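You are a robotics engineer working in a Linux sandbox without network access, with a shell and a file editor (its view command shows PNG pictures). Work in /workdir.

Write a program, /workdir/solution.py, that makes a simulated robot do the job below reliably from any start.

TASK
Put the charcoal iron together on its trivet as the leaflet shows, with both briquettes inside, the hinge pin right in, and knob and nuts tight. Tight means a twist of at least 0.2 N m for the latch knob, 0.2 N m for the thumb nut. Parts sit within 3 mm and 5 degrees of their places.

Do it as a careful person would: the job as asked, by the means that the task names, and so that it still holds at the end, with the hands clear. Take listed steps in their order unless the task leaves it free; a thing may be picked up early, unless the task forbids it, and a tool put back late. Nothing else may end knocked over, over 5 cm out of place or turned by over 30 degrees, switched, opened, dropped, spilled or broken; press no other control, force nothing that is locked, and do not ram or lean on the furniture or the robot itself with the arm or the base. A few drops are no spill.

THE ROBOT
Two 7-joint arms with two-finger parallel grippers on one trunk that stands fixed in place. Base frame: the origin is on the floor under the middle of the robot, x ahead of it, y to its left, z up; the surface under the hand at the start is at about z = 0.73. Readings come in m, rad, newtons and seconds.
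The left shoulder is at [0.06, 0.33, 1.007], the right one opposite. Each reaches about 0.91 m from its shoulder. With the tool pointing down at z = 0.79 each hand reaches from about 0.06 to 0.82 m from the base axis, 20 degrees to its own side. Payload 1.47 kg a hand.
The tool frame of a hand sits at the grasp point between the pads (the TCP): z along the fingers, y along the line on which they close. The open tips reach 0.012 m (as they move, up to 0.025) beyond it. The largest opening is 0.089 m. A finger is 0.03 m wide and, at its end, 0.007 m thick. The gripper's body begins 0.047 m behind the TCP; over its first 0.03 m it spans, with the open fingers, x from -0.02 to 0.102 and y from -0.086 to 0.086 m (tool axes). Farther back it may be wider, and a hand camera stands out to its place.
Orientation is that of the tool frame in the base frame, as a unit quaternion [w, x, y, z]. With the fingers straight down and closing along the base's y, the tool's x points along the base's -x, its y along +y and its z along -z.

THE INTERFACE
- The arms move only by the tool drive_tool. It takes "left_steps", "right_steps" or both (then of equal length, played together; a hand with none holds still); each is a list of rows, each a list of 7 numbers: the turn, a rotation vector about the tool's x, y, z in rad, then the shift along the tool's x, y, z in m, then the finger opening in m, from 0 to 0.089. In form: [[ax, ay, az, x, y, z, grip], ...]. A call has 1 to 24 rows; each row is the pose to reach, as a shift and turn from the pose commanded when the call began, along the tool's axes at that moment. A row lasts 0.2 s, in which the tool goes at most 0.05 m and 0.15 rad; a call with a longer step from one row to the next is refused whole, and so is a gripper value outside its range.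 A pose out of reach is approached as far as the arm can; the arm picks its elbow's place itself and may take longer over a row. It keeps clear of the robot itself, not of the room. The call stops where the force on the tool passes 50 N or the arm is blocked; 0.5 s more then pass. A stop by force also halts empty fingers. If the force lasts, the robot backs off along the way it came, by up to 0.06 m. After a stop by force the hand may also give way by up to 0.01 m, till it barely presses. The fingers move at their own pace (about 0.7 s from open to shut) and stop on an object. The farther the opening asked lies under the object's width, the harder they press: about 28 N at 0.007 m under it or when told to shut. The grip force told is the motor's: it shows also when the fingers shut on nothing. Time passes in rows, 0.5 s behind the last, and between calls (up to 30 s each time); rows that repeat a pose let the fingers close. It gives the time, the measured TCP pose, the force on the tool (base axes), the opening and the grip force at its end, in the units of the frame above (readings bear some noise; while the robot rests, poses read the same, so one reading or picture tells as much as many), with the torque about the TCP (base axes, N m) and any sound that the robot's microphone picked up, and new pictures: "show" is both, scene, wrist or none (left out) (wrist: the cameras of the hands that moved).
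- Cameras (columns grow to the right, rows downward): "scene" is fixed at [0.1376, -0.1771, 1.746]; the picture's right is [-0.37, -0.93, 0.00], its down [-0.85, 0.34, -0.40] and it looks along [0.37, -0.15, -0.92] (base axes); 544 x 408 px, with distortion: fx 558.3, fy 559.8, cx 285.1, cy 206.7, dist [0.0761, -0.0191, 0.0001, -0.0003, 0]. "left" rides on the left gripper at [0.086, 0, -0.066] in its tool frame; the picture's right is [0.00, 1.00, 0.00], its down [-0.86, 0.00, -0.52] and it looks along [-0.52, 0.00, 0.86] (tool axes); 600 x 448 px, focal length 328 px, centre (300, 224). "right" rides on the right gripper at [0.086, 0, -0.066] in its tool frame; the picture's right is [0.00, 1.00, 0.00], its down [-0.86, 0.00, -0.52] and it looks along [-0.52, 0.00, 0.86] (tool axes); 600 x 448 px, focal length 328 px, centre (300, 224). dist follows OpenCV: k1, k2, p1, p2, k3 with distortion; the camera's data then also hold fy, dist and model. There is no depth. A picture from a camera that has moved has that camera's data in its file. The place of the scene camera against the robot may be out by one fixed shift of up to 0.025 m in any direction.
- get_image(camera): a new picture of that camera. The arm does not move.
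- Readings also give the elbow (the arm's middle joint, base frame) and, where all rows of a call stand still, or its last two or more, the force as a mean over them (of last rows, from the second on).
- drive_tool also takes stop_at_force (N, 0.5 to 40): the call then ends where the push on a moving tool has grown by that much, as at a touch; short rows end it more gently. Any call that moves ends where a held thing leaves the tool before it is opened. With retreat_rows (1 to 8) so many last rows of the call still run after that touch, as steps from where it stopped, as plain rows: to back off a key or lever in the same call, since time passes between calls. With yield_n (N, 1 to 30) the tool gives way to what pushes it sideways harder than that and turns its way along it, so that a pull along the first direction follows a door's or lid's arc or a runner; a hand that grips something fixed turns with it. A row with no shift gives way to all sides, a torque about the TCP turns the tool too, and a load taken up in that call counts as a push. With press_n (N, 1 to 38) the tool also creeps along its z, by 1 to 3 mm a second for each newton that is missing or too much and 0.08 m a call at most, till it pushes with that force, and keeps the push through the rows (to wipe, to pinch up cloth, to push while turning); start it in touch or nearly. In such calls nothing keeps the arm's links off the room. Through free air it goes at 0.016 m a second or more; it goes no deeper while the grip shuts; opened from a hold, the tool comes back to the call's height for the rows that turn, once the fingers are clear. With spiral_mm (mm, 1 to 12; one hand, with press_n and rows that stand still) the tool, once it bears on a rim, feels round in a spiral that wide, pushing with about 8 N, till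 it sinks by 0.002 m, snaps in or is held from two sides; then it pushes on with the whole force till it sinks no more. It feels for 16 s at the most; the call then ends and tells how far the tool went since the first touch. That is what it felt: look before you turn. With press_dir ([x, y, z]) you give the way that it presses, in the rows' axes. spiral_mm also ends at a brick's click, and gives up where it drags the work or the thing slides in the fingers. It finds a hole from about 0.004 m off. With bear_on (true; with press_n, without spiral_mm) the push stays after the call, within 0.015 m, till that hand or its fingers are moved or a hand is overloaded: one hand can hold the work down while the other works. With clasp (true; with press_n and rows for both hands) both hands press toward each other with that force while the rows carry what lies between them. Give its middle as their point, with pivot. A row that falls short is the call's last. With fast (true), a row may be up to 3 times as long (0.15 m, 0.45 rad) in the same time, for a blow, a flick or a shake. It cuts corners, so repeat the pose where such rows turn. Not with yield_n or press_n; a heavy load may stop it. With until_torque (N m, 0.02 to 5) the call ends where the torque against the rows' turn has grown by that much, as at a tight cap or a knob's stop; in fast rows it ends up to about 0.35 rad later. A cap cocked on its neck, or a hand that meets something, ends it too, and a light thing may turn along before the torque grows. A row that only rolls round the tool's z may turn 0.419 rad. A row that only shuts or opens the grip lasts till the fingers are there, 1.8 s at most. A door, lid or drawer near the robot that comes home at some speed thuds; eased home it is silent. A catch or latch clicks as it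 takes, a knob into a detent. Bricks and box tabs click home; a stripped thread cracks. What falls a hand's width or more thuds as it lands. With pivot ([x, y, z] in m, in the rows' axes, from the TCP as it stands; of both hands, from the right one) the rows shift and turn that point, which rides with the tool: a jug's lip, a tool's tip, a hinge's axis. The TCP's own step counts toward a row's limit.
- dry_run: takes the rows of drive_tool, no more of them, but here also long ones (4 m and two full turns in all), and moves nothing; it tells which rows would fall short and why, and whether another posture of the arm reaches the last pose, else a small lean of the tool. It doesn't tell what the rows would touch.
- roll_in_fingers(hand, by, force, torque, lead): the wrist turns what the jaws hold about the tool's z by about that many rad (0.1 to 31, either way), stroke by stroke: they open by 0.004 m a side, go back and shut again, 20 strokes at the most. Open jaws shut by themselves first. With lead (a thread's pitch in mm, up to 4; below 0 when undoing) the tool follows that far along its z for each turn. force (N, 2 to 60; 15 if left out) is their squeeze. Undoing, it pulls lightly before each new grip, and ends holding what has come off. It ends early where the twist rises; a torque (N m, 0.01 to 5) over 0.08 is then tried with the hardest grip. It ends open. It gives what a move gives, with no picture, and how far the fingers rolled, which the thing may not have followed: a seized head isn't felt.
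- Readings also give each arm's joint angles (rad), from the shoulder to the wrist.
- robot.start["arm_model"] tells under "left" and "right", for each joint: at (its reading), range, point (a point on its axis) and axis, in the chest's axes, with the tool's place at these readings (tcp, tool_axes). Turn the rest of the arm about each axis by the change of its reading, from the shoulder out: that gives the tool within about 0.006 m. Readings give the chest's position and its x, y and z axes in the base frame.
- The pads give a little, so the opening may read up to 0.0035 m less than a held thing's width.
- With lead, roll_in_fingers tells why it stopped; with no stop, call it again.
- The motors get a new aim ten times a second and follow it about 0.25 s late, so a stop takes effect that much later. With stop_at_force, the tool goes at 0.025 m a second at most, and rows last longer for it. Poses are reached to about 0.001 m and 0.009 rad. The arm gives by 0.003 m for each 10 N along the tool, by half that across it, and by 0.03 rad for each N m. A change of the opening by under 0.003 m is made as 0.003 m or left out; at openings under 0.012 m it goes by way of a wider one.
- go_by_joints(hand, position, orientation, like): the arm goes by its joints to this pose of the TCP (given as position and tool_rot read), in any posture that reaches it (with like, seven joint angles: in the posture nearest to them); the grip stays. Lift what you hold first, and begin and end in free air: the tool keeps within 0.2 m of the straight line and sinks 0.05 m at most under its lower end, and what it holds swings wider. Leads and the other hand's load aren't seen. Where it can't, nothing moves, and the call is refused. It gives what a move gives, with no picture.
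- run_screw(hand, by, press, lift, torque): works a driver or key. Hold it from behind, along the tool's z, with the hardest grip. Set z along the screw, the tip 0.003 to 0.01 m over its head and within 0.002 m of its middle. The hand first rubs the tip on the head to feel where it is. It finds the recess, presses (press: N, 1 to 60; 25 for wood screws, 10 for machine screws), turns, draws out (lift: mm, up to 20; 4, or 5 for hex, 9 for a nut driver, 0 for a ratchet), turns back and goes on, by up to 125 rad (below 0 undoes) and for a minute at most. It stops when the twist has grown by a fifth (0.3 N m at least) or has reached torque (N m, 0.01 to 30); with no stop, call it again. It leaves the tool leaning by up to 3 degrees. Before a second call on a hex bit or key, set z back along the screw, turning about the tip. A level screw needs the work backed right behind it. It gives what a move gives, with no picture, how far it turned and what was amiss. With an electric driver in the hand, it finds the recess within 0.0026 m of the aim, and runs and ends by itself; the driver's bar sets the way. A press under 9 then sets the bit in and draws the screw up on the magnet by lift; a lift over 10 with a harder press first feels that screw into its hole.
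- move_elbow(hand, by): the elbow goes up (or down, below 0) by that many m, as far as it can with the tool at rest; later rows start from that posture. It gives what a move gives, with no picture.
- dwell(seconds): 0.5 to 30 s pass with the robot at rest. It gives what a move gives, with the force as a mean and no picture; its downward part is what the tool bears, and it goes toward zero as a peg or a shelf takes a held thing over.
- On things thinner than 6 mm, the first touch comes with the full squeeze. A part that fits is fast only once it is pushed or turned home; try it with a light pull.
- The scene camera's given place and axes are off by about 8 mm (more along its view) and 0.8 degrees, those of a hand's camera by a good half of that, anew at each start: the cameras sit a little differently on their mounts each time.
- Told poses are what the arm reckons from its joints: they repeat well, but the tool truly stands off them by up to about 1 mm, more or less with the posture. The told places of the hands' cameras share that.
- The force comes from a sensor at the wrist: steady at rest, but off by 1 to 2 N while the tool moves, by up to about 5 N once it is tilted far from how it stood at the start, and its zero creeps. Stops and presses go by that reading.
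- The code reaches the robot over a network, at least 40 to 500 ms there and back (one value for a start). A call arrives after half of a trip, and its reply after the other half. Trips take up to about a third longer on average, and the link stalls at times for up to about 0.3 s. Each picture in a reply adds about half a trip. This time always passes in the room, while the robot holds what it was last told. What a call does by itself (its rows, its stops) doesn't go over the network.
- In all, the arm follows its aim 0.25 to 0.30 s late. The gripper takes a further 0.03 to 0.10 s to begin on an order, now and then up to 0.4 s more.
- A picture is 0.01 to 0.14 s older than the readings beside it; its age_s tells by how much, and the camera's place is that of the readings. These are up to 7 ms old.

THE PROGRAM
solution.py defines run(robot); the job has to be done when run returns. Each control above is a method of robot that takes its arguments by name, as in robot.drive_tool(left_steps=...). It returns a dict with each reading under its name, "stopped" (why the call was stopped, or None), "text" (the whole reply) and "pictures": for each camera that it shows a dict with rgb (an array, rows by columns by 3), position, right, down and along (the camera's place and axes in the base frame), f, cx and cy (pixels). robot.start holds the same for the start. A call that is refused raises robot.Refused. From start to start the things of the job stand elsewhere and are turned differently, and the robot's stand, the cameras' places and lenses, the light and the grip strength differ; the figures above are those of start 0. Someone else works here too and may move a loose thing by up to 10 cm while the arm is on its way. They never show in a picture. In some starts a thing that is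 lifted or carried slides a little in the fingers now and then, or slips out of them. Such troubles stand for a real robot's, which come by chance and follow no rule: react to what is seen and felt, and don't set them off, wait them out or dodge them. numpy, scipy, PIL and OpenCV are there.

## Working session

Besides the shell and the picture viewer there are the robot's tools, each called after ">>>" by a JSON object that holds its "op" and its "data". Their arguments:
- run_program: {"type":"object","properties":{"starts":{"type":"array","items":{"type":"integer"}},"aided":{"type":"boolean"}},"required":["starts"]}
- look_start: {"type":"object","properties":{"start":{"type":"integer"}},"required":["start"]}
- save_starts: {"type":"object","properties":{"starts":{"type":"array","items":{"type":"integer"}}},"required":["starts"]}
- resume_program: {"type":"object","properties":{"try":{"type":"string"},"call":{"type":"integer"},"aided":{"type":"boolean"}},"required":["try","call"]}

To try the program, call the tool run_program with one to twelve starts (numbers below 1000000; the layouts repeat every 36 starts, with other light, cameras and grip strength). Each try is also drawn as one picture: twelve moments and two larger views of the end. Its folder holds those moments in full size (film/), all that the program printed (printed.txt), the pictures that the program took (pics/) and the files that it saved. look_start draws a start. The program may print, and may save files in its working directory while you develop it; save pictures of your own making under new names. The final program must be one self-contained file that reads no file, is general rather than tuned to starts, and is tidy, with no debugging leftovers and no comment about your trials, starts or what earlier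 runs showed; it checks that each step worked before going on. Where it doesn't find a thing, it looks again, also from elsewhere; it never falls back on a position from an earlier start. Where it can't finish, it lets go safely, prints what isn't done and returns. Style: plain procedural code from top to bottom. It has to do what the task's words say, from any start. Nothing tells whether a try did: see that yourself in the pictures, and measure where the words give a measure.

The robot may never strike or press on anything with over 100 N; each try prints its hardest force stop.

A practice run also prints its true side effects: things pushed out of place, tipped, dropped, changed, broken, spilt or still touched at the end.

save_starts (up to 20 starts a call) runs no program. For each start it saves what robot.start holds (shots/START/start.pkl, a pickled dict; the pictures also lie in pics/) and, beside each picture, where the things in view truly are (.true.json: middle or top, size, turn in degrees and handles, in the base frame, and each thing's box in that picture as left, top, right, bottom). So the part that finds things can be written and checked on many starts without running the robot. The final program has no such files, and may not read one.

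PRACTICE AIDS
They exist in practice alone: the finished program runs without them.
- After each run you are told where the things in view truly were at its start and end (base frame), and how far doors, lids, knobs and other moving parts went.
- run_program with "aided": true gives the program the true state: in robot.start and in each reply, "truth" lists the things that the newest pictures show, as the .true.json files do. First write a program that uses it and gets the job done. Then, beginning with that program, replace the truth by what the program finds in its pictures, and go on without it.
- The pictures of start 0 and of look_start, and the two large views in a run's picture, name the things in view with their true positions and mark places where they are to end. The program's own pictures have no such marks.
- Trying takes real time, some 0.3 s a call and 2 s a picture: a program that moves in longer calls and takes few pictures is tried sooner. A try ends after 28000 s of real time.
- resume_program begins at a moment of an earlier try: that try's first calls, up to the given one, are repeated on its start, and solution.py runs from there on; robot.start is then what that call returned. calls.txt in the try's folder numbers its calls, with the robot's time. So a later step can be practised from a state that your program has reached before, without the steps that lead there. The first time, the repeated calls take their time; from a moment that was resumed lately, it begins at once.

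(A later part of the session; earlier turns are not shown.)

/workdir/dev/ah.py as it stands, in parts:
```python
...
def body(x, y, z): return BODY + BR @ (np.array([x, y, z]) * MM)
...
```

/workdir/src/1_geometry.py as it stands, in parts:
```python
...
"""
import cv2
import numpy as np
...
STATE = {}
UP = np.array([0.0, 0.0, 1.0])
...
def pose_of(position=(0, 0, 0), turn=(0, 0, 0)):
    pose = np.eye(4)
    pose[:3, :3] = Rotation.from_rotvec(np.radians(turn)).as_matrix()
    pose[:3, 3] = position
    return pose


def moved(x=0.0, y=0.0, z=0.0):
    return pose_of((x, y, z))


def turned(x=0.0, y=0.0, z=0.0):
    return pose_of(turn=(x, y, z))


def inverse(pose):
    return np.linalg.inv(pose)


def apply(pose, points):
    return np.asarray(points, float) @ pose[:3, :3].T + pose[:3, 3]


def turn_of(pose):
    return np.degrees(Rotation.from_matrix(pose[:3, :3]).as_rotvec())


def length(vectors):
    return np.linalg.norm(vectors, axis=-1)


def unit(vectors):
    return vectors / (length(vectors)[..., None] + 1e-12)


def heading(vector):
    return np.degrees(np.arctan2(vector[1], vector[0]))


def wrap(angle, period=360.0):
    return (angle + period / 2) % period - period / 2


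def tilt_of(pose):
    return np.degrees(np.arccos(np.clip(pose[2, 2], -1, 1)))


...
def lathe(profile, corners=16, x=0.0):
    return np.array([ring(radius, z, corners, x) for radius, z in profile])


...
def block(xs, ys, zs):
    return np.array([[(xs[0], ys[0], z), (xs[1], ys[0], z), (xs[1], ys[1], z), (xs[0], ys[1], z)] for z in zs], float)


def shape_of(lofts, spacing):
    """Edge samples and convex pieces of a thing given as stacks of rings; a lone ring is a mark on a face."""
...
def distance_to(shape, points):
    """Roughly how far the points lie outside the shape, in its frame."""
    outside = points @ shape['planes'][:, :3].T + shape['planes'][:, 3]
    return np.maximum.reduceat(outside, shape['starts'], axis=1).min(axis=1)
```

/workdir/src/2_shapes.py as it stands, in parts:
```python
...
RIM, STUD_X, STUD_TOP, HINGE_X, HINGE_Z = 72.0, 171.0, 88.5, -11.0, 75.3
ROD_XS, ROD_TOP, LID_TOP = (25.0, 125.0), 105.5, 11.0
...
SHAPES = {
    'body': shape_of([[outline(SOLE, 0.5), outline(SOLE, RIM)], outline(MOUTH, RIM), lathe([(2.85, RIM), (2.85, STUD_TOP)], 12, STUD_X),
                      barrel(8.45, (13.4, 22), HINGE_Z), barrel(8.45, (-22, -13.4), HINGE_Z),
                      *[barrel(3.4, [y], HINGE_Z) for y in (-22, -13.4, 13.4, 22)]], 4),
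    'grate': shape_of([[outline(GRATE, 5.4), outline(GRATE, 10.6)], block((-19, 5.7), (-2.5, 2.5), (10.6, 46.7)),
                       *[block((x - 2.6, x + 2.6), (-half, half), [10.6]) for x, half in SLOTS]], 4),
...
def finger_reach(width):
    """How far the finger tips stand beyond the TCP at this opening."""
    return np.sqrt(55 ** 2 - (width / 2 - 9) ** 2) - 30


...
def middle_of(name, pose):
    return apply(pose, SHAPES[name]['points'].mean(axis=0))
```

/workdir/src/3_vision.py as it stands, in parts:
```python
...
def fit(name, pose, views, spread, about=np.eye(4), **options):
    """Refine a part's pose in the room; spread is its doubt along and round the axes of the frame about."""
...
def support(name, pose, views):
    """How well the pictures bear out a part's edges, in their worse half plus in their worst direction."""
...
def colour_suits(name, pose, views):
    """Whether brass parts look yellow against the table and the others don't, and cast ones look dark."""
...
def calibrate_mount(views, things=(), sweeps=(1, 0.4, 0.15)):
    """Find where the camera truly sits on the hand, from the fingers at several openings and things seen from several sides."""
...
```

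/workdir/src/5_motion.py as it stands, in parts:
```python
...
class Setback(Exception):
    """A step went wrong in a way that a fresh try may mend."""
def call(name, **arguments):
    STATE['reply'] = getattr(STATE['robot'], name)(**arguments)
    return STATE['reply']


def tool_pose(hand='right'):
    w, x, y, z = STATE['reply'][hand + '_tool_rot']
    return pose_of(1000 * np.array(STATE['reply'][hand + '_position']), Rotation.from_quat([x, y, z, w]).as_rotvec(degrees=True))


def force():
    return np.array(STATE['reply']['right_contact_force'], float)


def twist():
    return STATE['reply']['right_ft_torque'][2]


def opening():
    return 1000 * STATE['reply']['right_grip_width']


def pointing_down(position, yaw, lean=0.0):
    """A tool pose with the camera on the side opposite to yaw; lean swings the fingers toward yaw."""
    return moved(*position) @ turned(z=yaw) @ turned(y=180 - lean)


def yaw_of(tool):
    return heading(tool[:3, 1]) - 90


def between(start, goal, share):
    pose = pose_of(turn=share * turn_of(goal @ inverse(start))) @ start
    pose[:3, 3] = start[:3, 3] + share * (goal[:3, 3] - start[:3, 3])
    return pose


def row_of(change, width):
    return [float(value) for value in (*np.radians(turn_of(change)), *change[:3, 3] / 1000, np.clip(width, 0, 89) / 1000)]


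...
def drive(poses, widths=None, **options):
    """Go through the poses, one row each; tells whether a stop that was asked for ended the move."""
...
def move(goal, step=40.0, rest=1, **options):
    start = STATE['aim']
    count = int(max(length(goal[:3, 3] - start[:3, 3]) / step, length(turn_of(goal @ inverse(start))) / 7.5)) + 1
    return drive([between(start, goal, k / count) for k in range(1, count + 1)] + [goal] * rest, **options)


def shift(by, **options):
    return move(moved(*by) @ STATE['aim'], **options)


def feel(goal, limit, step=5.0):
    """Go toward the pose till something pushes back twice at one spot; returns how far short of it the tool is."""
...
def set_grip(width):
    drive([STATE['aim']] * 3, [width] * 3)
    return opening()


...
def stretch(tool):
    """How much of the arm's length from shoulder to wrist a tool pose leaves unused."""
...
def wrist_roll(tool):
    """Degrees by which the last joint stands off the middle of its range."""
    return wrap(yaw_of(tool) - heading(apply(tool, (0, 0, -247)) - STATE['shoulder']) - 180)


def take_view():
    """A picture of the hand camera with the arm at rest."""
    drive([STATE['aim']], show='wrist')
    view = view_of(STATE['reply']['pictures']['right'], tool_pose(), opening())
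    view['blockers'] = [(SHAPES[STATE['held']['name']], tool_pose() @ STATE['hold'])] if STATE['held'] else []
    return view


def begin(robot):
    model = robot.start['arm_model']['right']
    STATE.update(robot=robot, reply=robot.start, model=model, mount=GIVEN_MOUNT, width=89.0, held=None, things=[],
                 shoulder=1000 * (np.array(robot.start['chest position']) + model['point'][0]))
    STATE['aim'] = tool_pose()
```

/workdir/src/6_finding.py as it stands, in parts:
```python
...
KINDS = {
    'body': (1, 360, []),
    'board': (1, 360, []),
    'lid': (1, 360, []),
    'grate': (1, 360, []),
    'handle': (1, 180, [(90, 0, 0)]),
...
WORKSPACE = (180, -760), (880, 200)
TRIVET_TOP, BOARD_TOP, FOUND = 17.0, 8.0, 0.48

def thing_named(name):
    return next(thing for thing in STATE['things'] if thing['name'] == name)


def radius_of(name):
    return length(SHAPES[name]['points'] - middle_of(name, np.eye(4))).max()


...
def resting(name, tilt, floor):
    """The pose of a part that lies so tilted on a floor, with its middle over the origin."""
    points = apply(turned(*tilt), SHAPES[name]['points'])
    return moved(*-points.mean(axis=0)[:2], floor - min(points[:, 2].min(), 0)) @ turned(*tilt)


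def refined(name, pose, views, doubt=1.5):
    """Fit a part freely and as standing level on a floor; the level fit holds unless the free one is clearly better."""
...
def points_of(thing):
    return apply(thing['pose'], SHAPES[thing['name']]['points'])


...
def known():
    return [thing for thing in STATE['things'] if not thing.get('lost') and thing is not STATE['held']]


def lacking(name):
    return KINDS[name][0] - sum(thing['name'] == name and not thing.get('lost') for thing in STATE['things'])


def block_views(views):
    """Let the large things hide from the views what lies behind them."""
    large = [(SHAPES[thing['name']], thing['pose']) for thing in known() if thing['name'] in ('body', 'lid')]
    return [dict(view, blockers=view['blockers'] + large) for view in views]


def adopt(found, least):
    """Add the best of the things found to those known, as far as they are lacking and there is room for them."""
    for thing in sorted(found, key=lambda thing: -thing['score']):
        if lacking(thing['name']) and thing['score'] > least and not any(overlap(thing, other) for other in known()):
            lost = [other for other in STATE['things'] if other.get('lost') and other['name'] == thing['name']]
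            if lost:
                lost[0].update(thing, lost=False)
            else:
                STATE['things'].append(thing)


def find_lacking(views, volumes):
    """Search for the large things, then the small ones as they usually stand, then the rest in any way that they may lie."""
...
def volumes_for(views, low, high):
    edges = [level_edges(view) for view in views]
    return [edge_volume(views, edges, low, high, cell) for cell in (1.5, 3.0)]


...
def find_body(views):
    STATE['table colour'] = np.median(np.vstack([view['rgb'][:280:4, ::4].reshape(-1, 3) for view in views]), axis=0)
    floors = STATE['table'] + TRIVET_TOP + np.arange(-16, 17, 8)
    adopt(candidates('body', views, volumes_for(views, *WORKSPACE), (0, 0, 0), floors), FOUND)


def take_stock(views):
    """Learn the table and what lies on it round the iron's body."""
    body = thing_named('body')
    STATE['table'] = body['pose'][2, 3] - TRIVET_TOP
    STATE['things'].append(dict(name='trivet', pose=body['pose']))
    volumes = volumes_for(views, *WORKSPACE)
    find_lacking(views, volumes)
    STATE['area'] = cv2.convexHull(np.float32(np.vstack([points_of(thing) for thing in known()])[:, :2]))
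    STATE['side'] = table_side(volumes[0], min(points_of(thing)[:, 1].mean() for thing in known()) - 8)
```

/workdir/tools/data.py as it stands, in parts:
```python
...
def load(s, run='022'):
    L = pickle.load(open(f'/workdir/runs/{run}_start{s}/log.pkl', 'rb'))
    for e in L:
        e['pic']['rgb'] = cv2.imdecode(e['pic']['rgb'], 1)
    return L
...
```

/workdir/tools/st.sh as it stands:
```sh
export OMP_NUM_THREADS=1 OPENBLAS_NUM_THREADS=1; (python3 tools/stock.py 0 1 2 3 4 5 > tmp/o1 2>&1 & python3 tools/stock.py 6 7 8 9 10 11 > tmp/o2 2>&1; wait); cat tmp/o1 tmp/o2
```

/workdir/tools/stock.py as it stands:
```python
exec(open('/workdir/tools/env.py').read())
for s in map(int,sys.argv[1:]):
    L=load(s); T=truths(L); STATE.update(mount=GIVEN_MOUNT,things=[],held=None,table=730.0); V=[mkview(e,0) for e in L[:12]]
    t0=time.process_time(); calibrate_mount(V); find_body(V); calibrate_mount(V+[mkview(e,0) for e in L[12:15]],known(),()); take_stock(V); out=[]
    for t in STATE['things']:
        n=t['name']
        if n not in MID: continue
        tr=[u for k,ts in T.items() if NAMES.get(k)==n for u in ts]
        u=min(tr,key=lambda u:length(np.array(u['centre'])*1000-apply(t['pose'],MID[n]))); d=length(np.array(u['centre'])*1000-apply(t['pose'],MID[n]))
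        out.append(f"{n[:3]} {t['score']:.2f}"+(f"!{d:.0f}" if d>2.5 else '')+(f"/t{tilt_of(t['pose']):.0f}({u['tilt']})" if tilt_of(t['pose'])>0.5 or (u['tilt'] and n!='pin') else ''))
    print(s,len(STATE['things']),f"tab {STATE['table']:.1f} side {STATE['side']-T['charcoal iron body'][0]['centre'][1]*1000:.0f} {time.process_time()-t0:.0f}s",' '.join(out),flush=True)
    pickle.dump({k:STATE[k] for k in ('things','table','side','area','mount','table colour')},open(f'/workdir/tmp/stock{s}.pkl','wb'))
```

```bash
cd /workdir && python3 - <<'E'
s=open('src/6_finding.py').read()
s=s.replace("thing['score'] > least and","thing['score'] > least * STATE['clarity'] and")
s=s.replace("TRIVET_TOP, BOARD_TOP, FOUND = 17.0, 8.0, 0.48","TRIVET_TOP, BOARD_TOP, FOUND = 17.0, 8.0, 0.5")
s=s.replace("""    STATE['table'] = body['pose'][2, 3] - TRIVET_TOP
""","""    STATE.update(table=body['pose'][2, 3] - TRIVET_TOP, clarity=min(body['score'], 1.0))
""")
open('src/6_finding.py','w').write(s)
s=open('src/5_motion.py').read()
s=s.replace("""    STATE['reply'] = getattr(STATE['robot'], name)(**arguments)
    return""","""    try:
        STATE['reply'] = getattr(STATE['robot'], name)(**arguments)
    except STATE['robot'].Refused as refusal:
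        raise Setback(str(refusal))
    return""")
s=s.replace("width=89.0, held=None, things=[],\n","width=89.0, held=None, things=[],\n                 table=730.0, side=-np.inf, clarity=0.8,\n")
open('src/5_motion.py','w').write(s)
s=open('tools/stock.py').read()
s=s.replace("table=730.0)","table=730.0,clarity=0.8)").replace("'table colour')}","'table colour','clarity')}")
open('tools/stock.py','w').write(s)
E
cat > src/7_paths.py <<'E'


# ------------------------------------------------------------------ getting about

WRIST, WRIST_ROOM, OVERHANG = (0, 0, -247), 66.0, 14.0


@functools.cache
def hand_hull(shut, wide):
    """The room that the hand takes while its fingers close from one opening to another."""
    tip, inner, outer = finger_reach(shut), shut / 2, wide / 2
    finger = [block((-16, 16), (inner, outer + 7), (tip - 37, tip)), block((-8, 8), (inner, outer + 14), (tip - 45, tip - 10)),
              np.vstack([block((-19, 19), (inner, outer + out), [tip - back]) for back, out in ((85, 42), (58, 34), (32, 16))])]
    stalk = np.vstack([block((25, 50), (-9, 9), [-150]), block((74, 98), (-9, 9), [-76])])
    return shape_of([apply(turned(z=side), piece) for side in (0, 180) for piece in finger]
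                    + [block((-20, 20), (-55, 55), (-77, -47)), block((-38, 38), (-55, 55), (-150, -77)),
                       lathe([(48, -290), (48, -150)], 8), block((70, 102), (-16, 16), (-82, -50)), stalk], 7)


def wall_gap(tool, hull):
    """How far the hand and the forearm keep from the wall that stands beside the table."""
    return min(apply(tool, hull['points'])[:, 1].min() + OVERHANG, apply(tool, WRIST)[1] - WRIST_ROOM) - STATE['side']


def crowding(pose, shape, ignored=()):
    """A cost for how near a shape comes to the things known; endless where it would touch one."""
    gaps = []
    for thing in known():
        if all(thing is not other for other in ignored) and length(middle_of(thing['name'], thing['pose']) - pose[:3, 3]) < 330:
            other, relative = SHAPES[thing['name']], inverse(thing['pose']) @ pose
            gaps += [distance_to(other, apply(relative, shape['points'])).min(),
                     distance_to(shape, apply(inverse(relative), other['points'])).min()]
    return np.inf if min(gaps, default=1) < 1 else (np.maximum(7 - np.array(gaps), 0) ** 2).sum() / 20


def strain(tool, hull):
    """A cost for an awkward tool pose, endless where it can't be taken; the camera should stay over ground that is known."""
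    slack, roll, tilt = stretch(tool), abs(wrist_roll(tool)), 180 - tilt_of(tool)
    if slack < 4 or roll > 158 or tilt > 63 or wall_gap(tool, hull) < 0 or apply(tool, hull['points'])[:, 2].min() < STATE['table'] + 1:
        return np.inf
    astray = -cv2.pointPolygonTest(STATE['area'], tuple(apply(tool, (102, 0, -66))[:2]), True)
    return max(25 - slack, 0) / 8 + (roll / 130) ** 4 + 0.02 * tilt + 0.015 * max(astray, 0)


def cheapest(options, further):
    """Of (cost, option) pairs, the option that is cheapest once its further cost is added; None if none will do."""
    least, best = np.inf, None
    for cost, option in sorted(options, key=lambda pair: pair[0]):
        if cost >= least:
            break
        cost += further(option)
        if cost < least:
            least, best = cost, option
    return best


def within_bounds(tool):
    """The pose, drawn in as far as the arm's reach and the wall demand."""
    inward = unit((STATE['shoulder'] - tool[:3, 3]) * (1, 1, 0))
    for _ in range(200):
        if stretch(tool) >= 4:
            break
        tool = moved(*inward) @ tool
    return moved(y=max(-wall_gap(tool, hand_hull(0, round(opening()))), 0)) @ tool


def glide(goal, step=45.0):
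    """A straight move on which the wrist rolls the way that its range allows."""
    start = STATE['aim']
    swing = wrap(heading(apply(goal, WRIST) - STATE['shoulder']) - heading(apply(start, WRIST) - STATE['shoulder']))
    swing += wrist_roll(goal) - wrist_roll(start)
    unswung = moved(*goal[:3, 3]) @ turned(z=-swing) @ pose_of(turn=turn_of(goal))
    angle = abs(swing) + length(turn_of(unswung @ inverse(start)))
    count = int(max(length(goal[:3, 3] - start[:3, 3]) / (0.9 * step), angle / 8)) + 1
    poses = [between(start, unswung, k / count) for k in (*range(1, count + 1), count)]
    for k, pose in enumerate(poses):
        pose[:3, :3] = turned(z=swing * min(k + 1, count) / count)[:3, :3] @ pose[:3, :3]
    drive([within_bounds(pose) for pose in poses])


def aloft(tool):
    """The pose, raised till the fingers and what they hold pass over everything on the table."""
    top = max([points_of(thing)[:, 2].max() for thing in known()] + [STATE['table'] + 110])
    low = apply(tool, hand_hull(0, 89)['points'])[:, 2].min()
    if STATE['held']:
        low = min(low, apply(tool @ STATE['hold'], SHAPES[STATE['held']['name']]['points'])[:, 2].min() - 5)
    return moved(z=max(top + 15 - low, 0)) @ tool


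def travel(goal):
    """Up, across and down to the pose."""
    if aloft(STATE['aim'])[2, 3] > STATE['aim'][2, 3] + 1:
        glide(aloft(STATE['aim']))
    glide(aloft(goal))
    if aloft(goal)[2, 3] > goal[2, 3] + 1:
        glide(goal, 30)


def park_left_arm():
    change = inverse(tool_pose('left')) @ moved(350, 350, 1100) @ pose_of(turn=turn_of(tool_pose('left')))
    call('drive_tool', left_steps=[row_of(between(np.eye(4), change, k / 16), 89) for k in range(1, 17)])


def scan(xs, ys):
    """Pictures straight down from over a grid of places, at changing finger openings."""
    views = []
    for row, y in enumerate(ys):
        for x in xs[::(-1) ** row]:
            goal = pointing_down((x, y, STATE['table'] + 240), 180, -31)
            if not views:
                travel(goal)
            STATE['width'] = (89, 60, 30)[len(views) % 3]
            glide(goal)
            views.append(take_view())
    return views


def survey():
    """Calibrate the camera and find the iron's body and the parts round it."""
    park_left_arm()
    views = scan((320, 460, 600), (-460, -290, -120, 50))
    calibrate_mount(views)
    find_body(views)
    if lacking('body'):
        views += scan((390, 530), (-30, -200, -380))
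        find_body(views)
    if lacking('body'):
        raise Setback("the iron's body isn't to be seen")
    STATE['width'], near = 40, []
    for yaw in (270, 180, 90):
        travel(pointing_down(apply(thing_named('body')['pose'], (88, 0, 183)), yaw))
        near.append(take_view())
    calibrate_mount(views + near, known(), sweeps=())
    take_stock(views)


def search(name):
    """Look for a lacking part round where it was last, then over the whole table from two other grids."""
    x, y, _ = middle_of('body', thing_named('body')['pose'])
    grids = [(x + np.array([-150, -20, 110]) + dx, y + np.array([-220, -70, 80, 230]) + dy) for dx, dy in ((0, 0), (-45, 70))]
    for thing in STATE['things']:
        if thing.get('lost') and thing['name'] == name:
            grids.insert(0, (thing['pose'][0, 3] + np.array([-100, 10]), thing['pose'][1, 3] + np.array([-80, 0, 80])))
    views = []
    for xs, ys in grids:
        views += scan(np.clip(xs, 320, x + 130), np.maximum(ys, STATE['side'] + 110))
        find_lacking(views, volumes_for(views, *WORKSPACE))
        if loose(name):
            return
    raise Setback("it isn't to be seen")


def loose(name):
    return [thing for thing in known() if thing['name'] == name and not thing.get('placed')]
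E
cat > src/8_grips.py <<'E'


# ------------------------------------------------------------------ taking parts up and setting them down

# at: the spot between the pads; depth: how far the tips go past it; turns: of the tool about the part's axis;
# leans: the range in which the part can go straight into its place; rolls: tilts that the closing pads undo.
GRIPS = {
    'grate': dict(at=(-6.6, 0, 36), depth=10, width=5, wide=24, turns=(0, 180), leans=(-26, 10), rolls=(7, 14)),
    'briquette': dict(at=(0, 0, 28), depth=7, width=34, wide=50, turns=range(30, 360, 60), leans=(-5, 5), rolls=()),
    'lid': dict(at=(75.9, 0, 21), depth=7, width=11, wide=30, turns=(180,), leans=(-17, 9), rolls=(6, 12)),
    'pin': dict(at=(-21, 0, 0), depth=5.5, width=17, wide=34, turns=(180, 0), leans=(-5, 5), rolls=(15,)),
    'knob': dict(at=(0, 0, 10), depth=7, width=24, wide=40, turns=range(30, 360, 60), leans=(-3.5, 3.5), rolls=()),
    'pillar': dict(at=(0, 0, 46), depth=10, width=17, wide=34, turns=range(0, 360, 15), leans=(-26, 26), rolls=()),
    'handle': dict(at=(0, 0, 13), depth=6, width=28, wide=42, turns=(0, 180), leans=(-17, 17), rolls=(9, 18, 27)),
    'nut': dict(at=(0, 0, 9), depth=6, width=26, wide=40, turns=range(0, 360, 15), leans=(-3.5, 3.5), rolls=()),
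}
LEANS = (0, -8, 8, -16, 16, -25, 25, -35, 35, -47, 47, -60, 60)


def grip_pose(name, turn, lean, roll, depth):
    grip = GRIPS[name]
    return pointing_down(grip['at'], turn, lean) @ turned(x=roll) @ moved(z=depth - finger_reach(grip['width']))


def ready_to_place(name, hold):
    """Whether a part that lies so in the fingers can go into its place without a new grip."""
    low, high = GRIPS[name]['leans']
    lean = -np.degrees(np.arctan2(hold[0, 2], -hold[2, 2]))
    return low <= lean <= high and abs(hold[1, 2]) < 0.1 and (name != 'pin' or hold[0, 0] > 0)


def spun_like(name, pose, model):
    """Of the poses in which the part looks the same, the one nearest to the model pose."""
    period = KINDS[name][1]
    return pose @ turned(z=period * round(heading((inverse(pose) @ model)[:3, 0]) / period))


def plan_grip(thing):
    """The best grip: the tool's pose in the part's frame, and the part's pose in the tool's once it is held."""
    name, grip = thing['name'], GRIPS[thing['name']]
    hull, options = hand_hull(grip['width'], grip['wide']), []
    flips = [np.eye(4)] + [moved(z=2 * middle_of(name, np.eye(4))[2]) @ turned(x=180)] * (name in ('pillar', 'briquette', 'handle'))
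    rolls = [0] + [side * roll for roll in grip['rolls'] for side in (1, -1)]
    for flip, turn, lean, roll, less in itertools.product(flips, grip['turns'], LEANS, rolls, (0, 2, 4, 7, 10)):
        tool = thing['pose'] @ flip @ grip_pose(name, turn, lean, roll, grip['depth'] - less)
        if tool[2, 2] < -0.45 and grip['depth'] - less + 16 * np.sin(np.radians(abs(lean))) > 1.5:
            hold = inverse(grip_pose(name, turn, lean, 0, grip['depth'] - less))
            tried = sum(length(turn_of(tool @ inverse(other))) < 25 for other in thing.get('tried', ()))
            cost = 0.06 * abs(lean) + 0.2 * abs(roll) + 0.4 * less + 5 * (not ready_to_place(name, hold)) + 4 * tried
            options.append((cost, (tool, hold)))

    def further(option):
        cost = strain(option[0], hull)
        for back in (0, 40, 90):
            cost += crowding(option[0] @ moved(z=-back), hull, [thing]) if cost < np.inf else 0
        return cost

    best = cheapest(options, further)
    if best is None:
        raise Setback('there is no way to grip it')
    return inverse(thing['pose']) @ best[0], best[1]


def sight(thing, views):
    """Fit a loose part afresh; it counts as lost if the newest picture doesn't show it there."""
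    name, views = thing['name'], block_views(views)
    pose, _ = refined(name, thing['pose'], views, 2.5)
    if support(name, pose, views[-1:]) < 0.35 * STATE['clarity'] or not colour_suits(name, pose, views[-1:]):
        thing['lost'] = True
        raise Setback("it isn't where it was")
    thing['pose'] = spun_like(name, pose, thing['pose'])


def pick_up(thing):
    grip, views = GRIPS[thing['name']], []
    STATE['width'] = grip['wide']
    for _ in range(3):
        in_part, hold = plan_grip(thing)
        planned = thing['pose'] @ in_part
        travel(aloft(planned @ moved(z=-90)) @ moved(y=50 * np.sign(planned[1, 1] + 1e-6)))
        views.append(take_view())
        sight(thing, views)
        travel(thing['pose'] @ in_part @ moved(z=-90))
        views.append(take_view())
        sight(thing, views)
        change = inverse(planned) @ thing['pose'] @ in_part
        if length(change[:3, 3]) < 4 and length(turn_of(change)) < 5:
            break
    thing.setdefault('tried', []).append(planned)
    short = feel(within_bounds(thing['pose'] @ in_part @ moved(z=-40)), 4)
    if not short:
        views.append(take_view())
        sight(thing, views)
        move(within_bounds(thing['pose'] @ in_part @ moved(z=-32)))
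        short = feel(thing['pose'] @ in_part, 3, 3)
    if short > 3:
        back_off(45)
        raise Setback('the hand met something')
    if short:
        back_off(1)
    error = (inverse(tool_pose()) @ thing['pose'] @ in_part)[:3, 3]
    if abs(set_grip(0) - grip['width']) > 4:
        let_go(grip['wide'], 45)
        raise Setback("the fingers didn't close on it")
    STATE.update(held=thing, hold=moved(error[0], 0, error[2]) @ hold)
    thing['tried'] = []
    move(within_bounds(moved(z=25) @ STATE['aim']), step=10)


def back_off(distance):
    move(within_bounds(STATE['aim'] @ moved(z=-distance)), step=15)


def let_go(width, distance):
    if STATE['held']:
        STATE['held']['pose'] = tool_pose() @ STATE['hold']
    STATE['held'] = None
    set_grip(width)
    back_off(distance)


def measure_hold(views):
    """See how the held part lies in the fingers; it is taken to have slid only if the pictures clearly say so."""
    name, views = STATE['held']['name'], [dict(view, tool=np.eye(4), blockers=()) for view in views]
    firm = fit(name, STATE['hold'], views, (0.6, 0.15, 0.15, 0.05, 0.25, 0.15))
    slid = max((fit(name, STATE['hold'], views, (2 * k, 0.2, 2 * k, 0.1, 4 * k, 0.3)) for k in (1, 2.5)),
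               key=lambda hold: support(name, hold, views))
    STATE['hold'] = slid if support(name, slid, views) > 1.12 * support(name, firm, views) + 0.03 else firm


def set_down():
    """Stand the held part upright on a free spot of the table."""
    name = STATE['held']['name']
    hull, area = hand_hull(GRIPS[name]['width'], GRIPS[name]['wide']), STATE['area'][:, 0]
    others, options = np.vstack([points_of(thing)[:, :2] for thing in known()]), []
    for x, y in itertools.product(*(np.arange(low, high, 25) for low, high in zip(area.min(axis=0), area.max(axis=0)))):
        room = length(others - (x, y)).min() - radius_of(name) * (0.6 if name in ('lid', 'grate') else 1)
        inside = cv2.pointPolygonTest(STATE['area'], (x, y), True)
        if room > 12 and inside > 10 and all(distance_to(SHAPES[thing['name']], apply(inverse(thing['pose']), [(x, y, STATE['table'] + 4)])) > 0 for thing in known()):
            cost = 0.05 * max(60 - room, 0) + 0.05 * max(50 - inside, 0) + 0.002 * length(STATE['aim'][:2, 3] - (x, y))
            options += [(cost, moved(x, y) @ turned(z=turn) @ resting(name, (0, 0, 0), STATE['table'])) for turn in range(0, 360, 30)]

    def further(pose):
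        tool = moved(z=3) @ pose @ inverse(STATE['hold'])
        cost = strain(tool, hull) + max(80 - stretch(tool), 0) / 20 + max(50 - wall_gap(tool, hull), 0) / 10
        return cost + crowding(tool, hull) + crowding(tool @ moved(z=-45), hull) + crowding(pose, SHAPES[name]) if cost < np.inf else cost

    pose = cheapest(options, further)
    if pose is None:
        raise Setback('there is no room to set it down')
    travel(moved(z=20) @ pose @ inverse(STATE['hold']))
    feel(moved(z=-6) @ pose @ inverse(STATE['hold']), 2, 1)
    STATE['hold'] = inverse(tool_pose()) @ pose
    let_go(GRIPS[name]['wide'], 45)


def fetch(name):
    """Get a part of this kind into the fingers, lying so that it can go into its place."""
    for _ in range(4):
        if not STATE['held']:
            if not loose(name):
                search(name)
            pick_up(min(loose(name), key=lambda thing: len(thing.get('tried', ()))))
        measure_hold([take_view()])
        if ready_to_place(name, STATE['hold']):
            return
        set_down()
    raise Setback("it won't lie straight in the fingers")
E
cat > src/9_job.py <<'E'


# ------------------------------------------------------------------ putting parts in their places

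def tool_at(step, rise=0.0):
    """The tool pose at which the held part stands that far over its place."""
    base = thing_named(step['base'])['pose']
    seat = base @ step['seat']
    wanted = pointing_down((0, 0, 0), heading(base[:3, 0]) + step['yaw']) @ STATE['hold']
    return moved(z=rise) @ spun_like(step['name'], seat, wanted) @ inverse(STATE['hold'])


def sight_iron(name, views):
    """Fit the body or the lid afresh, with whatever else stands in the pictures' way."""
    thing = thing_named(name)
    others = [(SHAPES[other['name']], other['pose']) for other in known() if other.get('placed') and other is not thing]
    views = [dict(view, blockers=view['blockers'] + others) for view in views]
    pose = fit(name, thing['pose'], views, (1.5, 1.5, 0.4, 0.01, 0.01, 0.7))
    if support(name, pose, views) < 0.2 * STATE['clarity']:
        raise Setback("the iron isn't to be made out")
    change = pose @ inverse(thing['pose'])
    for other in known():
        if other.get('placed') or other['name'] == 'body':
            other['pose'] = change @ other['pose']


def hover(step, start):
    """Bring the held part to where its way in starts, measuring the iron and the hold on the way."""
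    views = []
    for side in (55, -55):
        travel(aloft(start()) @ moved(y=side))
        views.append(take_view())
    measure_hold(views)
    sight_iron(step['base'], views)
    if not ready_to_place(step['name'], STATE['hold']):
        raise Setback('it has slid in the fingers')
    travel(moved(z=10) @ start())
    views.append(take_view())
    measure_hold(views[-1:])
    sight_iron(step['base'], views)


def work_in(start, goal, limit, row, pitch, tries, slack=0.8):
    """Feel the held part along a line, trying a spiral of offsets wherever it catches; returns how far short it stays."""
    way, whole = unit(goal[:3, 3] - start[:3, 3]), length(goal[:3, 3] - start[:3, 3])
    across = unit(np.cross(way, (0.3, 0.5, 0.8)))
    centre, best, count = np.zeros(3), 0.0, 0
    while count < tries:
        offset = centre + pitch * np.sqrt(count) * (np.cos(2.4 * count) * across + np.sin(2.4 * count) * np.cross(way, across))
        move(moved(*offset + max(best - 2.5, 0) * way) @ start)
        stopped = move(moved(*offset) @ goal, step=row, stop_at_force=limit)
        gone = (tool_pose()[:3, 3] - start[:3, 3]) @ way
        if not stopped or gone > whole - slack:
            return 0.0
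        if gone > best + 2:
            centre, count = offset, 0
        best, count = max(best, gone), count + 1
        shift((max(best - 2.5, 0) - gone) * way, rest=0)
    return whole - best


def find_hole(step, depth):
    """Get the held part over the end of its stud or rod and that far down it."""
    hover(step, lambda: tool_at(step, step['entry']))
    if work_in(tool_at(step, step['entry'] + 3), tool_at(step, step['entry'] - depth), 1.2, 0.4, 0.5, 22):
        raise Setback("its hole wasn't found")


def lower(step, limit, row):
    """Let the held part down from where it is; returns how far over its place it stays."""
    goal = moved(z=tool_at(step, -3)[2, 3] - STATE['aim'][2, 3]) @ STATE['aim']
    work_in(STATE['aim'], goal, limit, row, 0.3, 9, slack=4.8)
    feel(moved(z=goal[2, 3] - STATE['aim'][2, 3]) @ STATE['aim'], limit, 0.8)
    return tool_pose()[2, 3] - tool_at(step)[2, 3]


def lay_inside(step):
    hover(step, lambda: tool_at(step, step['entry']))
    move(tool_at(step, step['entry']))
    if lower(step, 3, 1.5) > 5:
        raise Setback("it doesn't go down")
    let_go(step['release'], 65)


def slip_on(step):
    find_hole(step, 5)
    if lower(step, 2.5, 0.8 if step['name'] == 'lid' else 1.5) > 2.5 and step['name'] == 'lid':
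        raise Setback("it doesn't go down")
    let_go(step['release'], 30)


def push_pin(step):
    """Start the pin through the lugs, then push it home by its head with the shut fingers."""
    def drawn_back(distance):
        return moved(*-distance * along) @ tool_at(step)

    along = (thing_named('body')['pose'] @ step['seat'])[:3, 0]
    hover(step, lambda: drawn_back(54))
    front = 16 - STATE['hold'][0, 3]
    if work_in(drawn_back(52), drawn_back(27 + front), 2.5, 0.8, 0.6, 14) > 8:
        raise Setback("it doesn't go into the lugs")
    pin, STATE['held'] = STATE['held'], None
    pin['pose'] = tool_pose() @ STATE['hold']
    set_grip(GRIPS['pin']['width'] + 5)
    seat = thing_named('body')['pose'] @ step['seat']
    home = seat @ pointing_down((-18 - 15.7, 0, finger_reach(0) - 5), 180)
    behind = moved(*((pin['pose'] - seat)[:3, 3] @ along - 5) * along) @ home
    shift((behind - STATE['aim'])[:3, 3] @ along * along, step=8)
    set_grip(0)
    move(behind)
    short = 0.0
    for limit in (2.5, 4.0):
        short = feel(moved(*2.5 * along) @ home, limit, 0.7)
    shift(-8 * along)
    pin['pose'] = moved(*(2.5 - short) * along) @ seat
    if short > 5:
        raise Setback("it doesn't go home")


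def screw_on(step):
    """Start a knob or nut on its thread, run it down in strokes and tighten it."""
    find_hole(step, 3.5)
    feel(moved(z=-6) @ STATE['aim'], 3, 0.4)
    first, stroke = heading(thing_named(step['base'])['pose'][:3, 0]) + step['yaw'], step['stroke']
    place = apply(thing_named(step['base'])['pose'] @ step['seat'], (0, 0, 3 + finger_reach(opening())))
    place[:2] = (tool_pose() @ STATE['hold'])[:2, 3]
    part, STATE['held'] = STATE['held'], None
    part['pose'] = thing_named(step['base'])['pose'] @ step['seat']
    shift(-0.8 * UP)
    for count in range(int(10 * 360 / stroke)):
        pull = force()
        poses = rolls(STATE['aim'], stroke)
        if drive(poses + poses[-1:], until_torque=0.3):
            break
        place[:2] += 0.04 * (pull + force() - 2 * STATE['rest force'])[:2] * (count > 0)
        grip = pointing_down(place, first)
        poses = [STATE['aim']] + rolls(STATE['aim'], -stroke) + [grip] * 2
        drive(poses, [step['release']] * len(poses))
        STATE['rest force'], rest_twist = force(), twist()
        drive([grip] * 2 + [moved(z=-0.6) @ grip], [0] * 3)
    else:
        let_go(step['release'], 30)
        raise Setback("it doesn't come down its thread")
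    most = 0.0
    for _ in range(step['finish'] // 3):
        drive([STATE['aim'] @ turned(z=3)] * 3)
        most = max(most, abs(twist() - rest_twist))
        if most > 0.3:
            break
    let_go(step['release'], 30)


def confirm(step, part):
    """Look whether the part sits in its place."""
    views, above = [], aloft(STATE['aim'])
    for side in (30, -30):
        travel(above @ moved(y=side))
        views.append(take_view())
    seat = spun_like(step['name'], thing_named(step['base'])['pose'] @ step['seat'], part['pose'])
    part.update(pose=seat, placed=True)
    return views


STEPS = [
    dict(name='grate', way=lay_inside, base='body', seat=moved(80.4, 0, 12), yaw=180, entry=64, release=16),
    *[dict(name='briquette', way=lay_inside, base='body', seat=moved(x, 0, 23), yaw=210, entry=52, release=39) for x in (32, 114)],
    dict(name='lid', way=slip_on, base='body', seat=moved(0, 0, 66), yaw=0, entry=16, release=28),
    dict(name='pin', way=push_pin, base='body', seat=moved(HINGE_X, -22.5, HINGE_Z) @ turned(z=90), yaw=270),
    dict(name='knob', way=screw_on, base='body', seat=moved(STUD_X, 0, 77), yaw=210, entry=11.5, release=36, stroke=60, finish=18),
    *[dict(name='pillar', way=slip_on, base='lid', seat=moved(x, 0, LID_TOP), yaw=270, entry=94.5, release=32) for x in ROD_XS],
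    dict(name='handle', way=slip_on, base='lid', seat=moved(75, 0, 67), yaw=180, entry=38.5, release=42),
    *[dict(name='nut', way=screw_on, base='lid', seat=moved(x, 0, 93), yaw=330, entry=12.5, release=38, stroke=120, finish=60) for x in ROD_XS],
]


def carry_out(step):
    for _ in range(6):
        try:
            fetch(step['name'])
            part = STATE['held']
            step['way'](step)
            confirm(step, part)
            return True
        except Setback as setback:
            print(f"{step['name']}: {setback}")
    return False


def run(robot):
    begin(robot)
    survey()
    for step in STEPS:
        if not carry_out(step):
            print('not done:', step['name'])
            break
E
sed -i 's/^import cv2$/import functools\nimport itertools\n\nimport cv2/' src/1_geometry.py
sh tools/st.sh > /dev/null
cat > tools/plans.py <<'E'
exec(open('/workdir/tools/env.py').read())
class R: start=pickle.load(open('shots/0/start.pkl','rb'))
for s in map(int,sys.argv[1:]):
    begin(R); STATE.update(pickle.load(open(f'tmp/stock{s}.pkl','rb'))); out=[]; t0=time.time()
    for step in STEPS:
        t=loose(step['name'])[0]
        try:
            g,h=plan_grip(t); tool=t['pose']@g; lean=-np.degrees(np.arctan2(h[0,2],-h[2,2])); G=GRIPS[t['name']]
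            less=G['depth']-(finger_reach(G['width'])-apply(h,G['at'])[2]); c=crowding(tool,hand_hull(G['width'],G['wide']),[t])
            out.append(f"{t['name'][:3]} y{yaw_of(tool)%360:.0f}"+(f" L{lean:.0f}" if abs(lean)>.5 else '')+(f" T{180-tilt_of(tool):.0f}" if tilt_of(tool)<179 else '')+(f" d-{less:.0f}" if less>.5 else '')+(' IND' if not ready_to_place(t['name'],h) else '')+(f' c{c:.1f}' if c>1 else ''))
        except Setback as e: out.append(t['name']+' NONE')
        t.update(placed=True,pose=thing_named(step['base'])['pose']@step['seat'])
    print(s,f'{time.time()-t0:.0f}s',', '.join(out),flush=True)
E
export OMP_NUM_THREADS=1 OPENBLAS_NUM_THREADS=1; (python3 tools/plans.py 0 1 2 3 4 5 > tmp/o1 2>&1 & python3 tools/plans.py 6 7 8 9 10 11 > tmp/o2 2>&1; wait); cat tmp/o1 tmp/o2
```

```text
0 3s gra y160, bri y199, bri y180, lid y267, pin y181 d-2, kno y231 L8 T8 d-2 IND, pil y166, pil y205 L-8 T8, han y111, nut y92, nut y75
1 2s gra y272, bri y208, bri y149, lid y85, pin y181 d-2, kno y180, pil y180, pil y195, han y172 L-16 T24 d-7, nut y166, nut y269
2 2s gra y262, bri y211, bri y201, lid y76, pin y181 d-2, kno y205, pil y211, pil y256, han y101, nut y259, nut y120
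3 2s gra y265, bri y201, bri y200, lid y89, pin y180 d-2, kno y161 d-2, pil y192, pil y252, han y214, nut y161, nut y149 d-2
4 5s gra y179, bri y151, bri y128, lid y83, pin y179 d-2, kno y242 L16 T9 IND c1.9, pil y282, pil y168, han y112, nut y104 L16 T16 d-2 IND c2.5, nut y166
5 3s gra y169 L-8 T8, bri y195, bri y147, lid y95, pin y180 d-2, kno y158 d-2, pil y196, pil y176, han y261, nut y164 d-2, nut y224 d-2
6 3s gra y270, bri y209, bri y225, lid y96, pin y180 d-2, kno y157 d-2, pil y183, pil y146, han y256, nut y167, nut y70 L35 T22 d-10 IND
7 4s gra y92, bri y187, bri y168, lid y256, pin y180 L25 T25 d-10 IND c1.2, kno y265 d-2, pil y197 L-8 T8, pil y206 L8 T8, han y128, nut y167, nut y149 d-2
8 2s gra y172, bri y163, bri y210, lid y94, pin y180 d-2, kno y198, pil y152, pil y184, han y215 L8 T8, nut y150, nut y45 T14 d-4 c2.5
9 3s gra y113, bri y204, bri y155, lid y86, pin y180 d-2, kno y219 L8 T8 d-2 IND, pil y182, pil y212, han y246, nut y106 d-2, nut y127 d-2
10 3s gra y207, bri y245, bri y184, lid y87, pin y180 d-2, kno y196, pil y109, pil y130, han y128, nut y149, nut y181
11 2s gra y263, bri y202, bri y165, lid y74, pin y180 d-2, kno y212, pil y162, pil y223 L8 T8, han y85, nut y249, nut y254 d-2
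```

```bash
cd /workdir && ls && wc -l src/*.py
```

```text
dev
pics
runs
shots
solution.py
src
start0
tmp
tools
  135 src/1_geometry.py
   69 src/2_shapes.py
  174 src/3_vision.py
   73 src/4_search.py
  137 src/5_motion.py
  138 src/6_finding.py
  154 src/7_paths.py
  168 src/8_grips.py
  195 src/9_job.py
 1243 total
```

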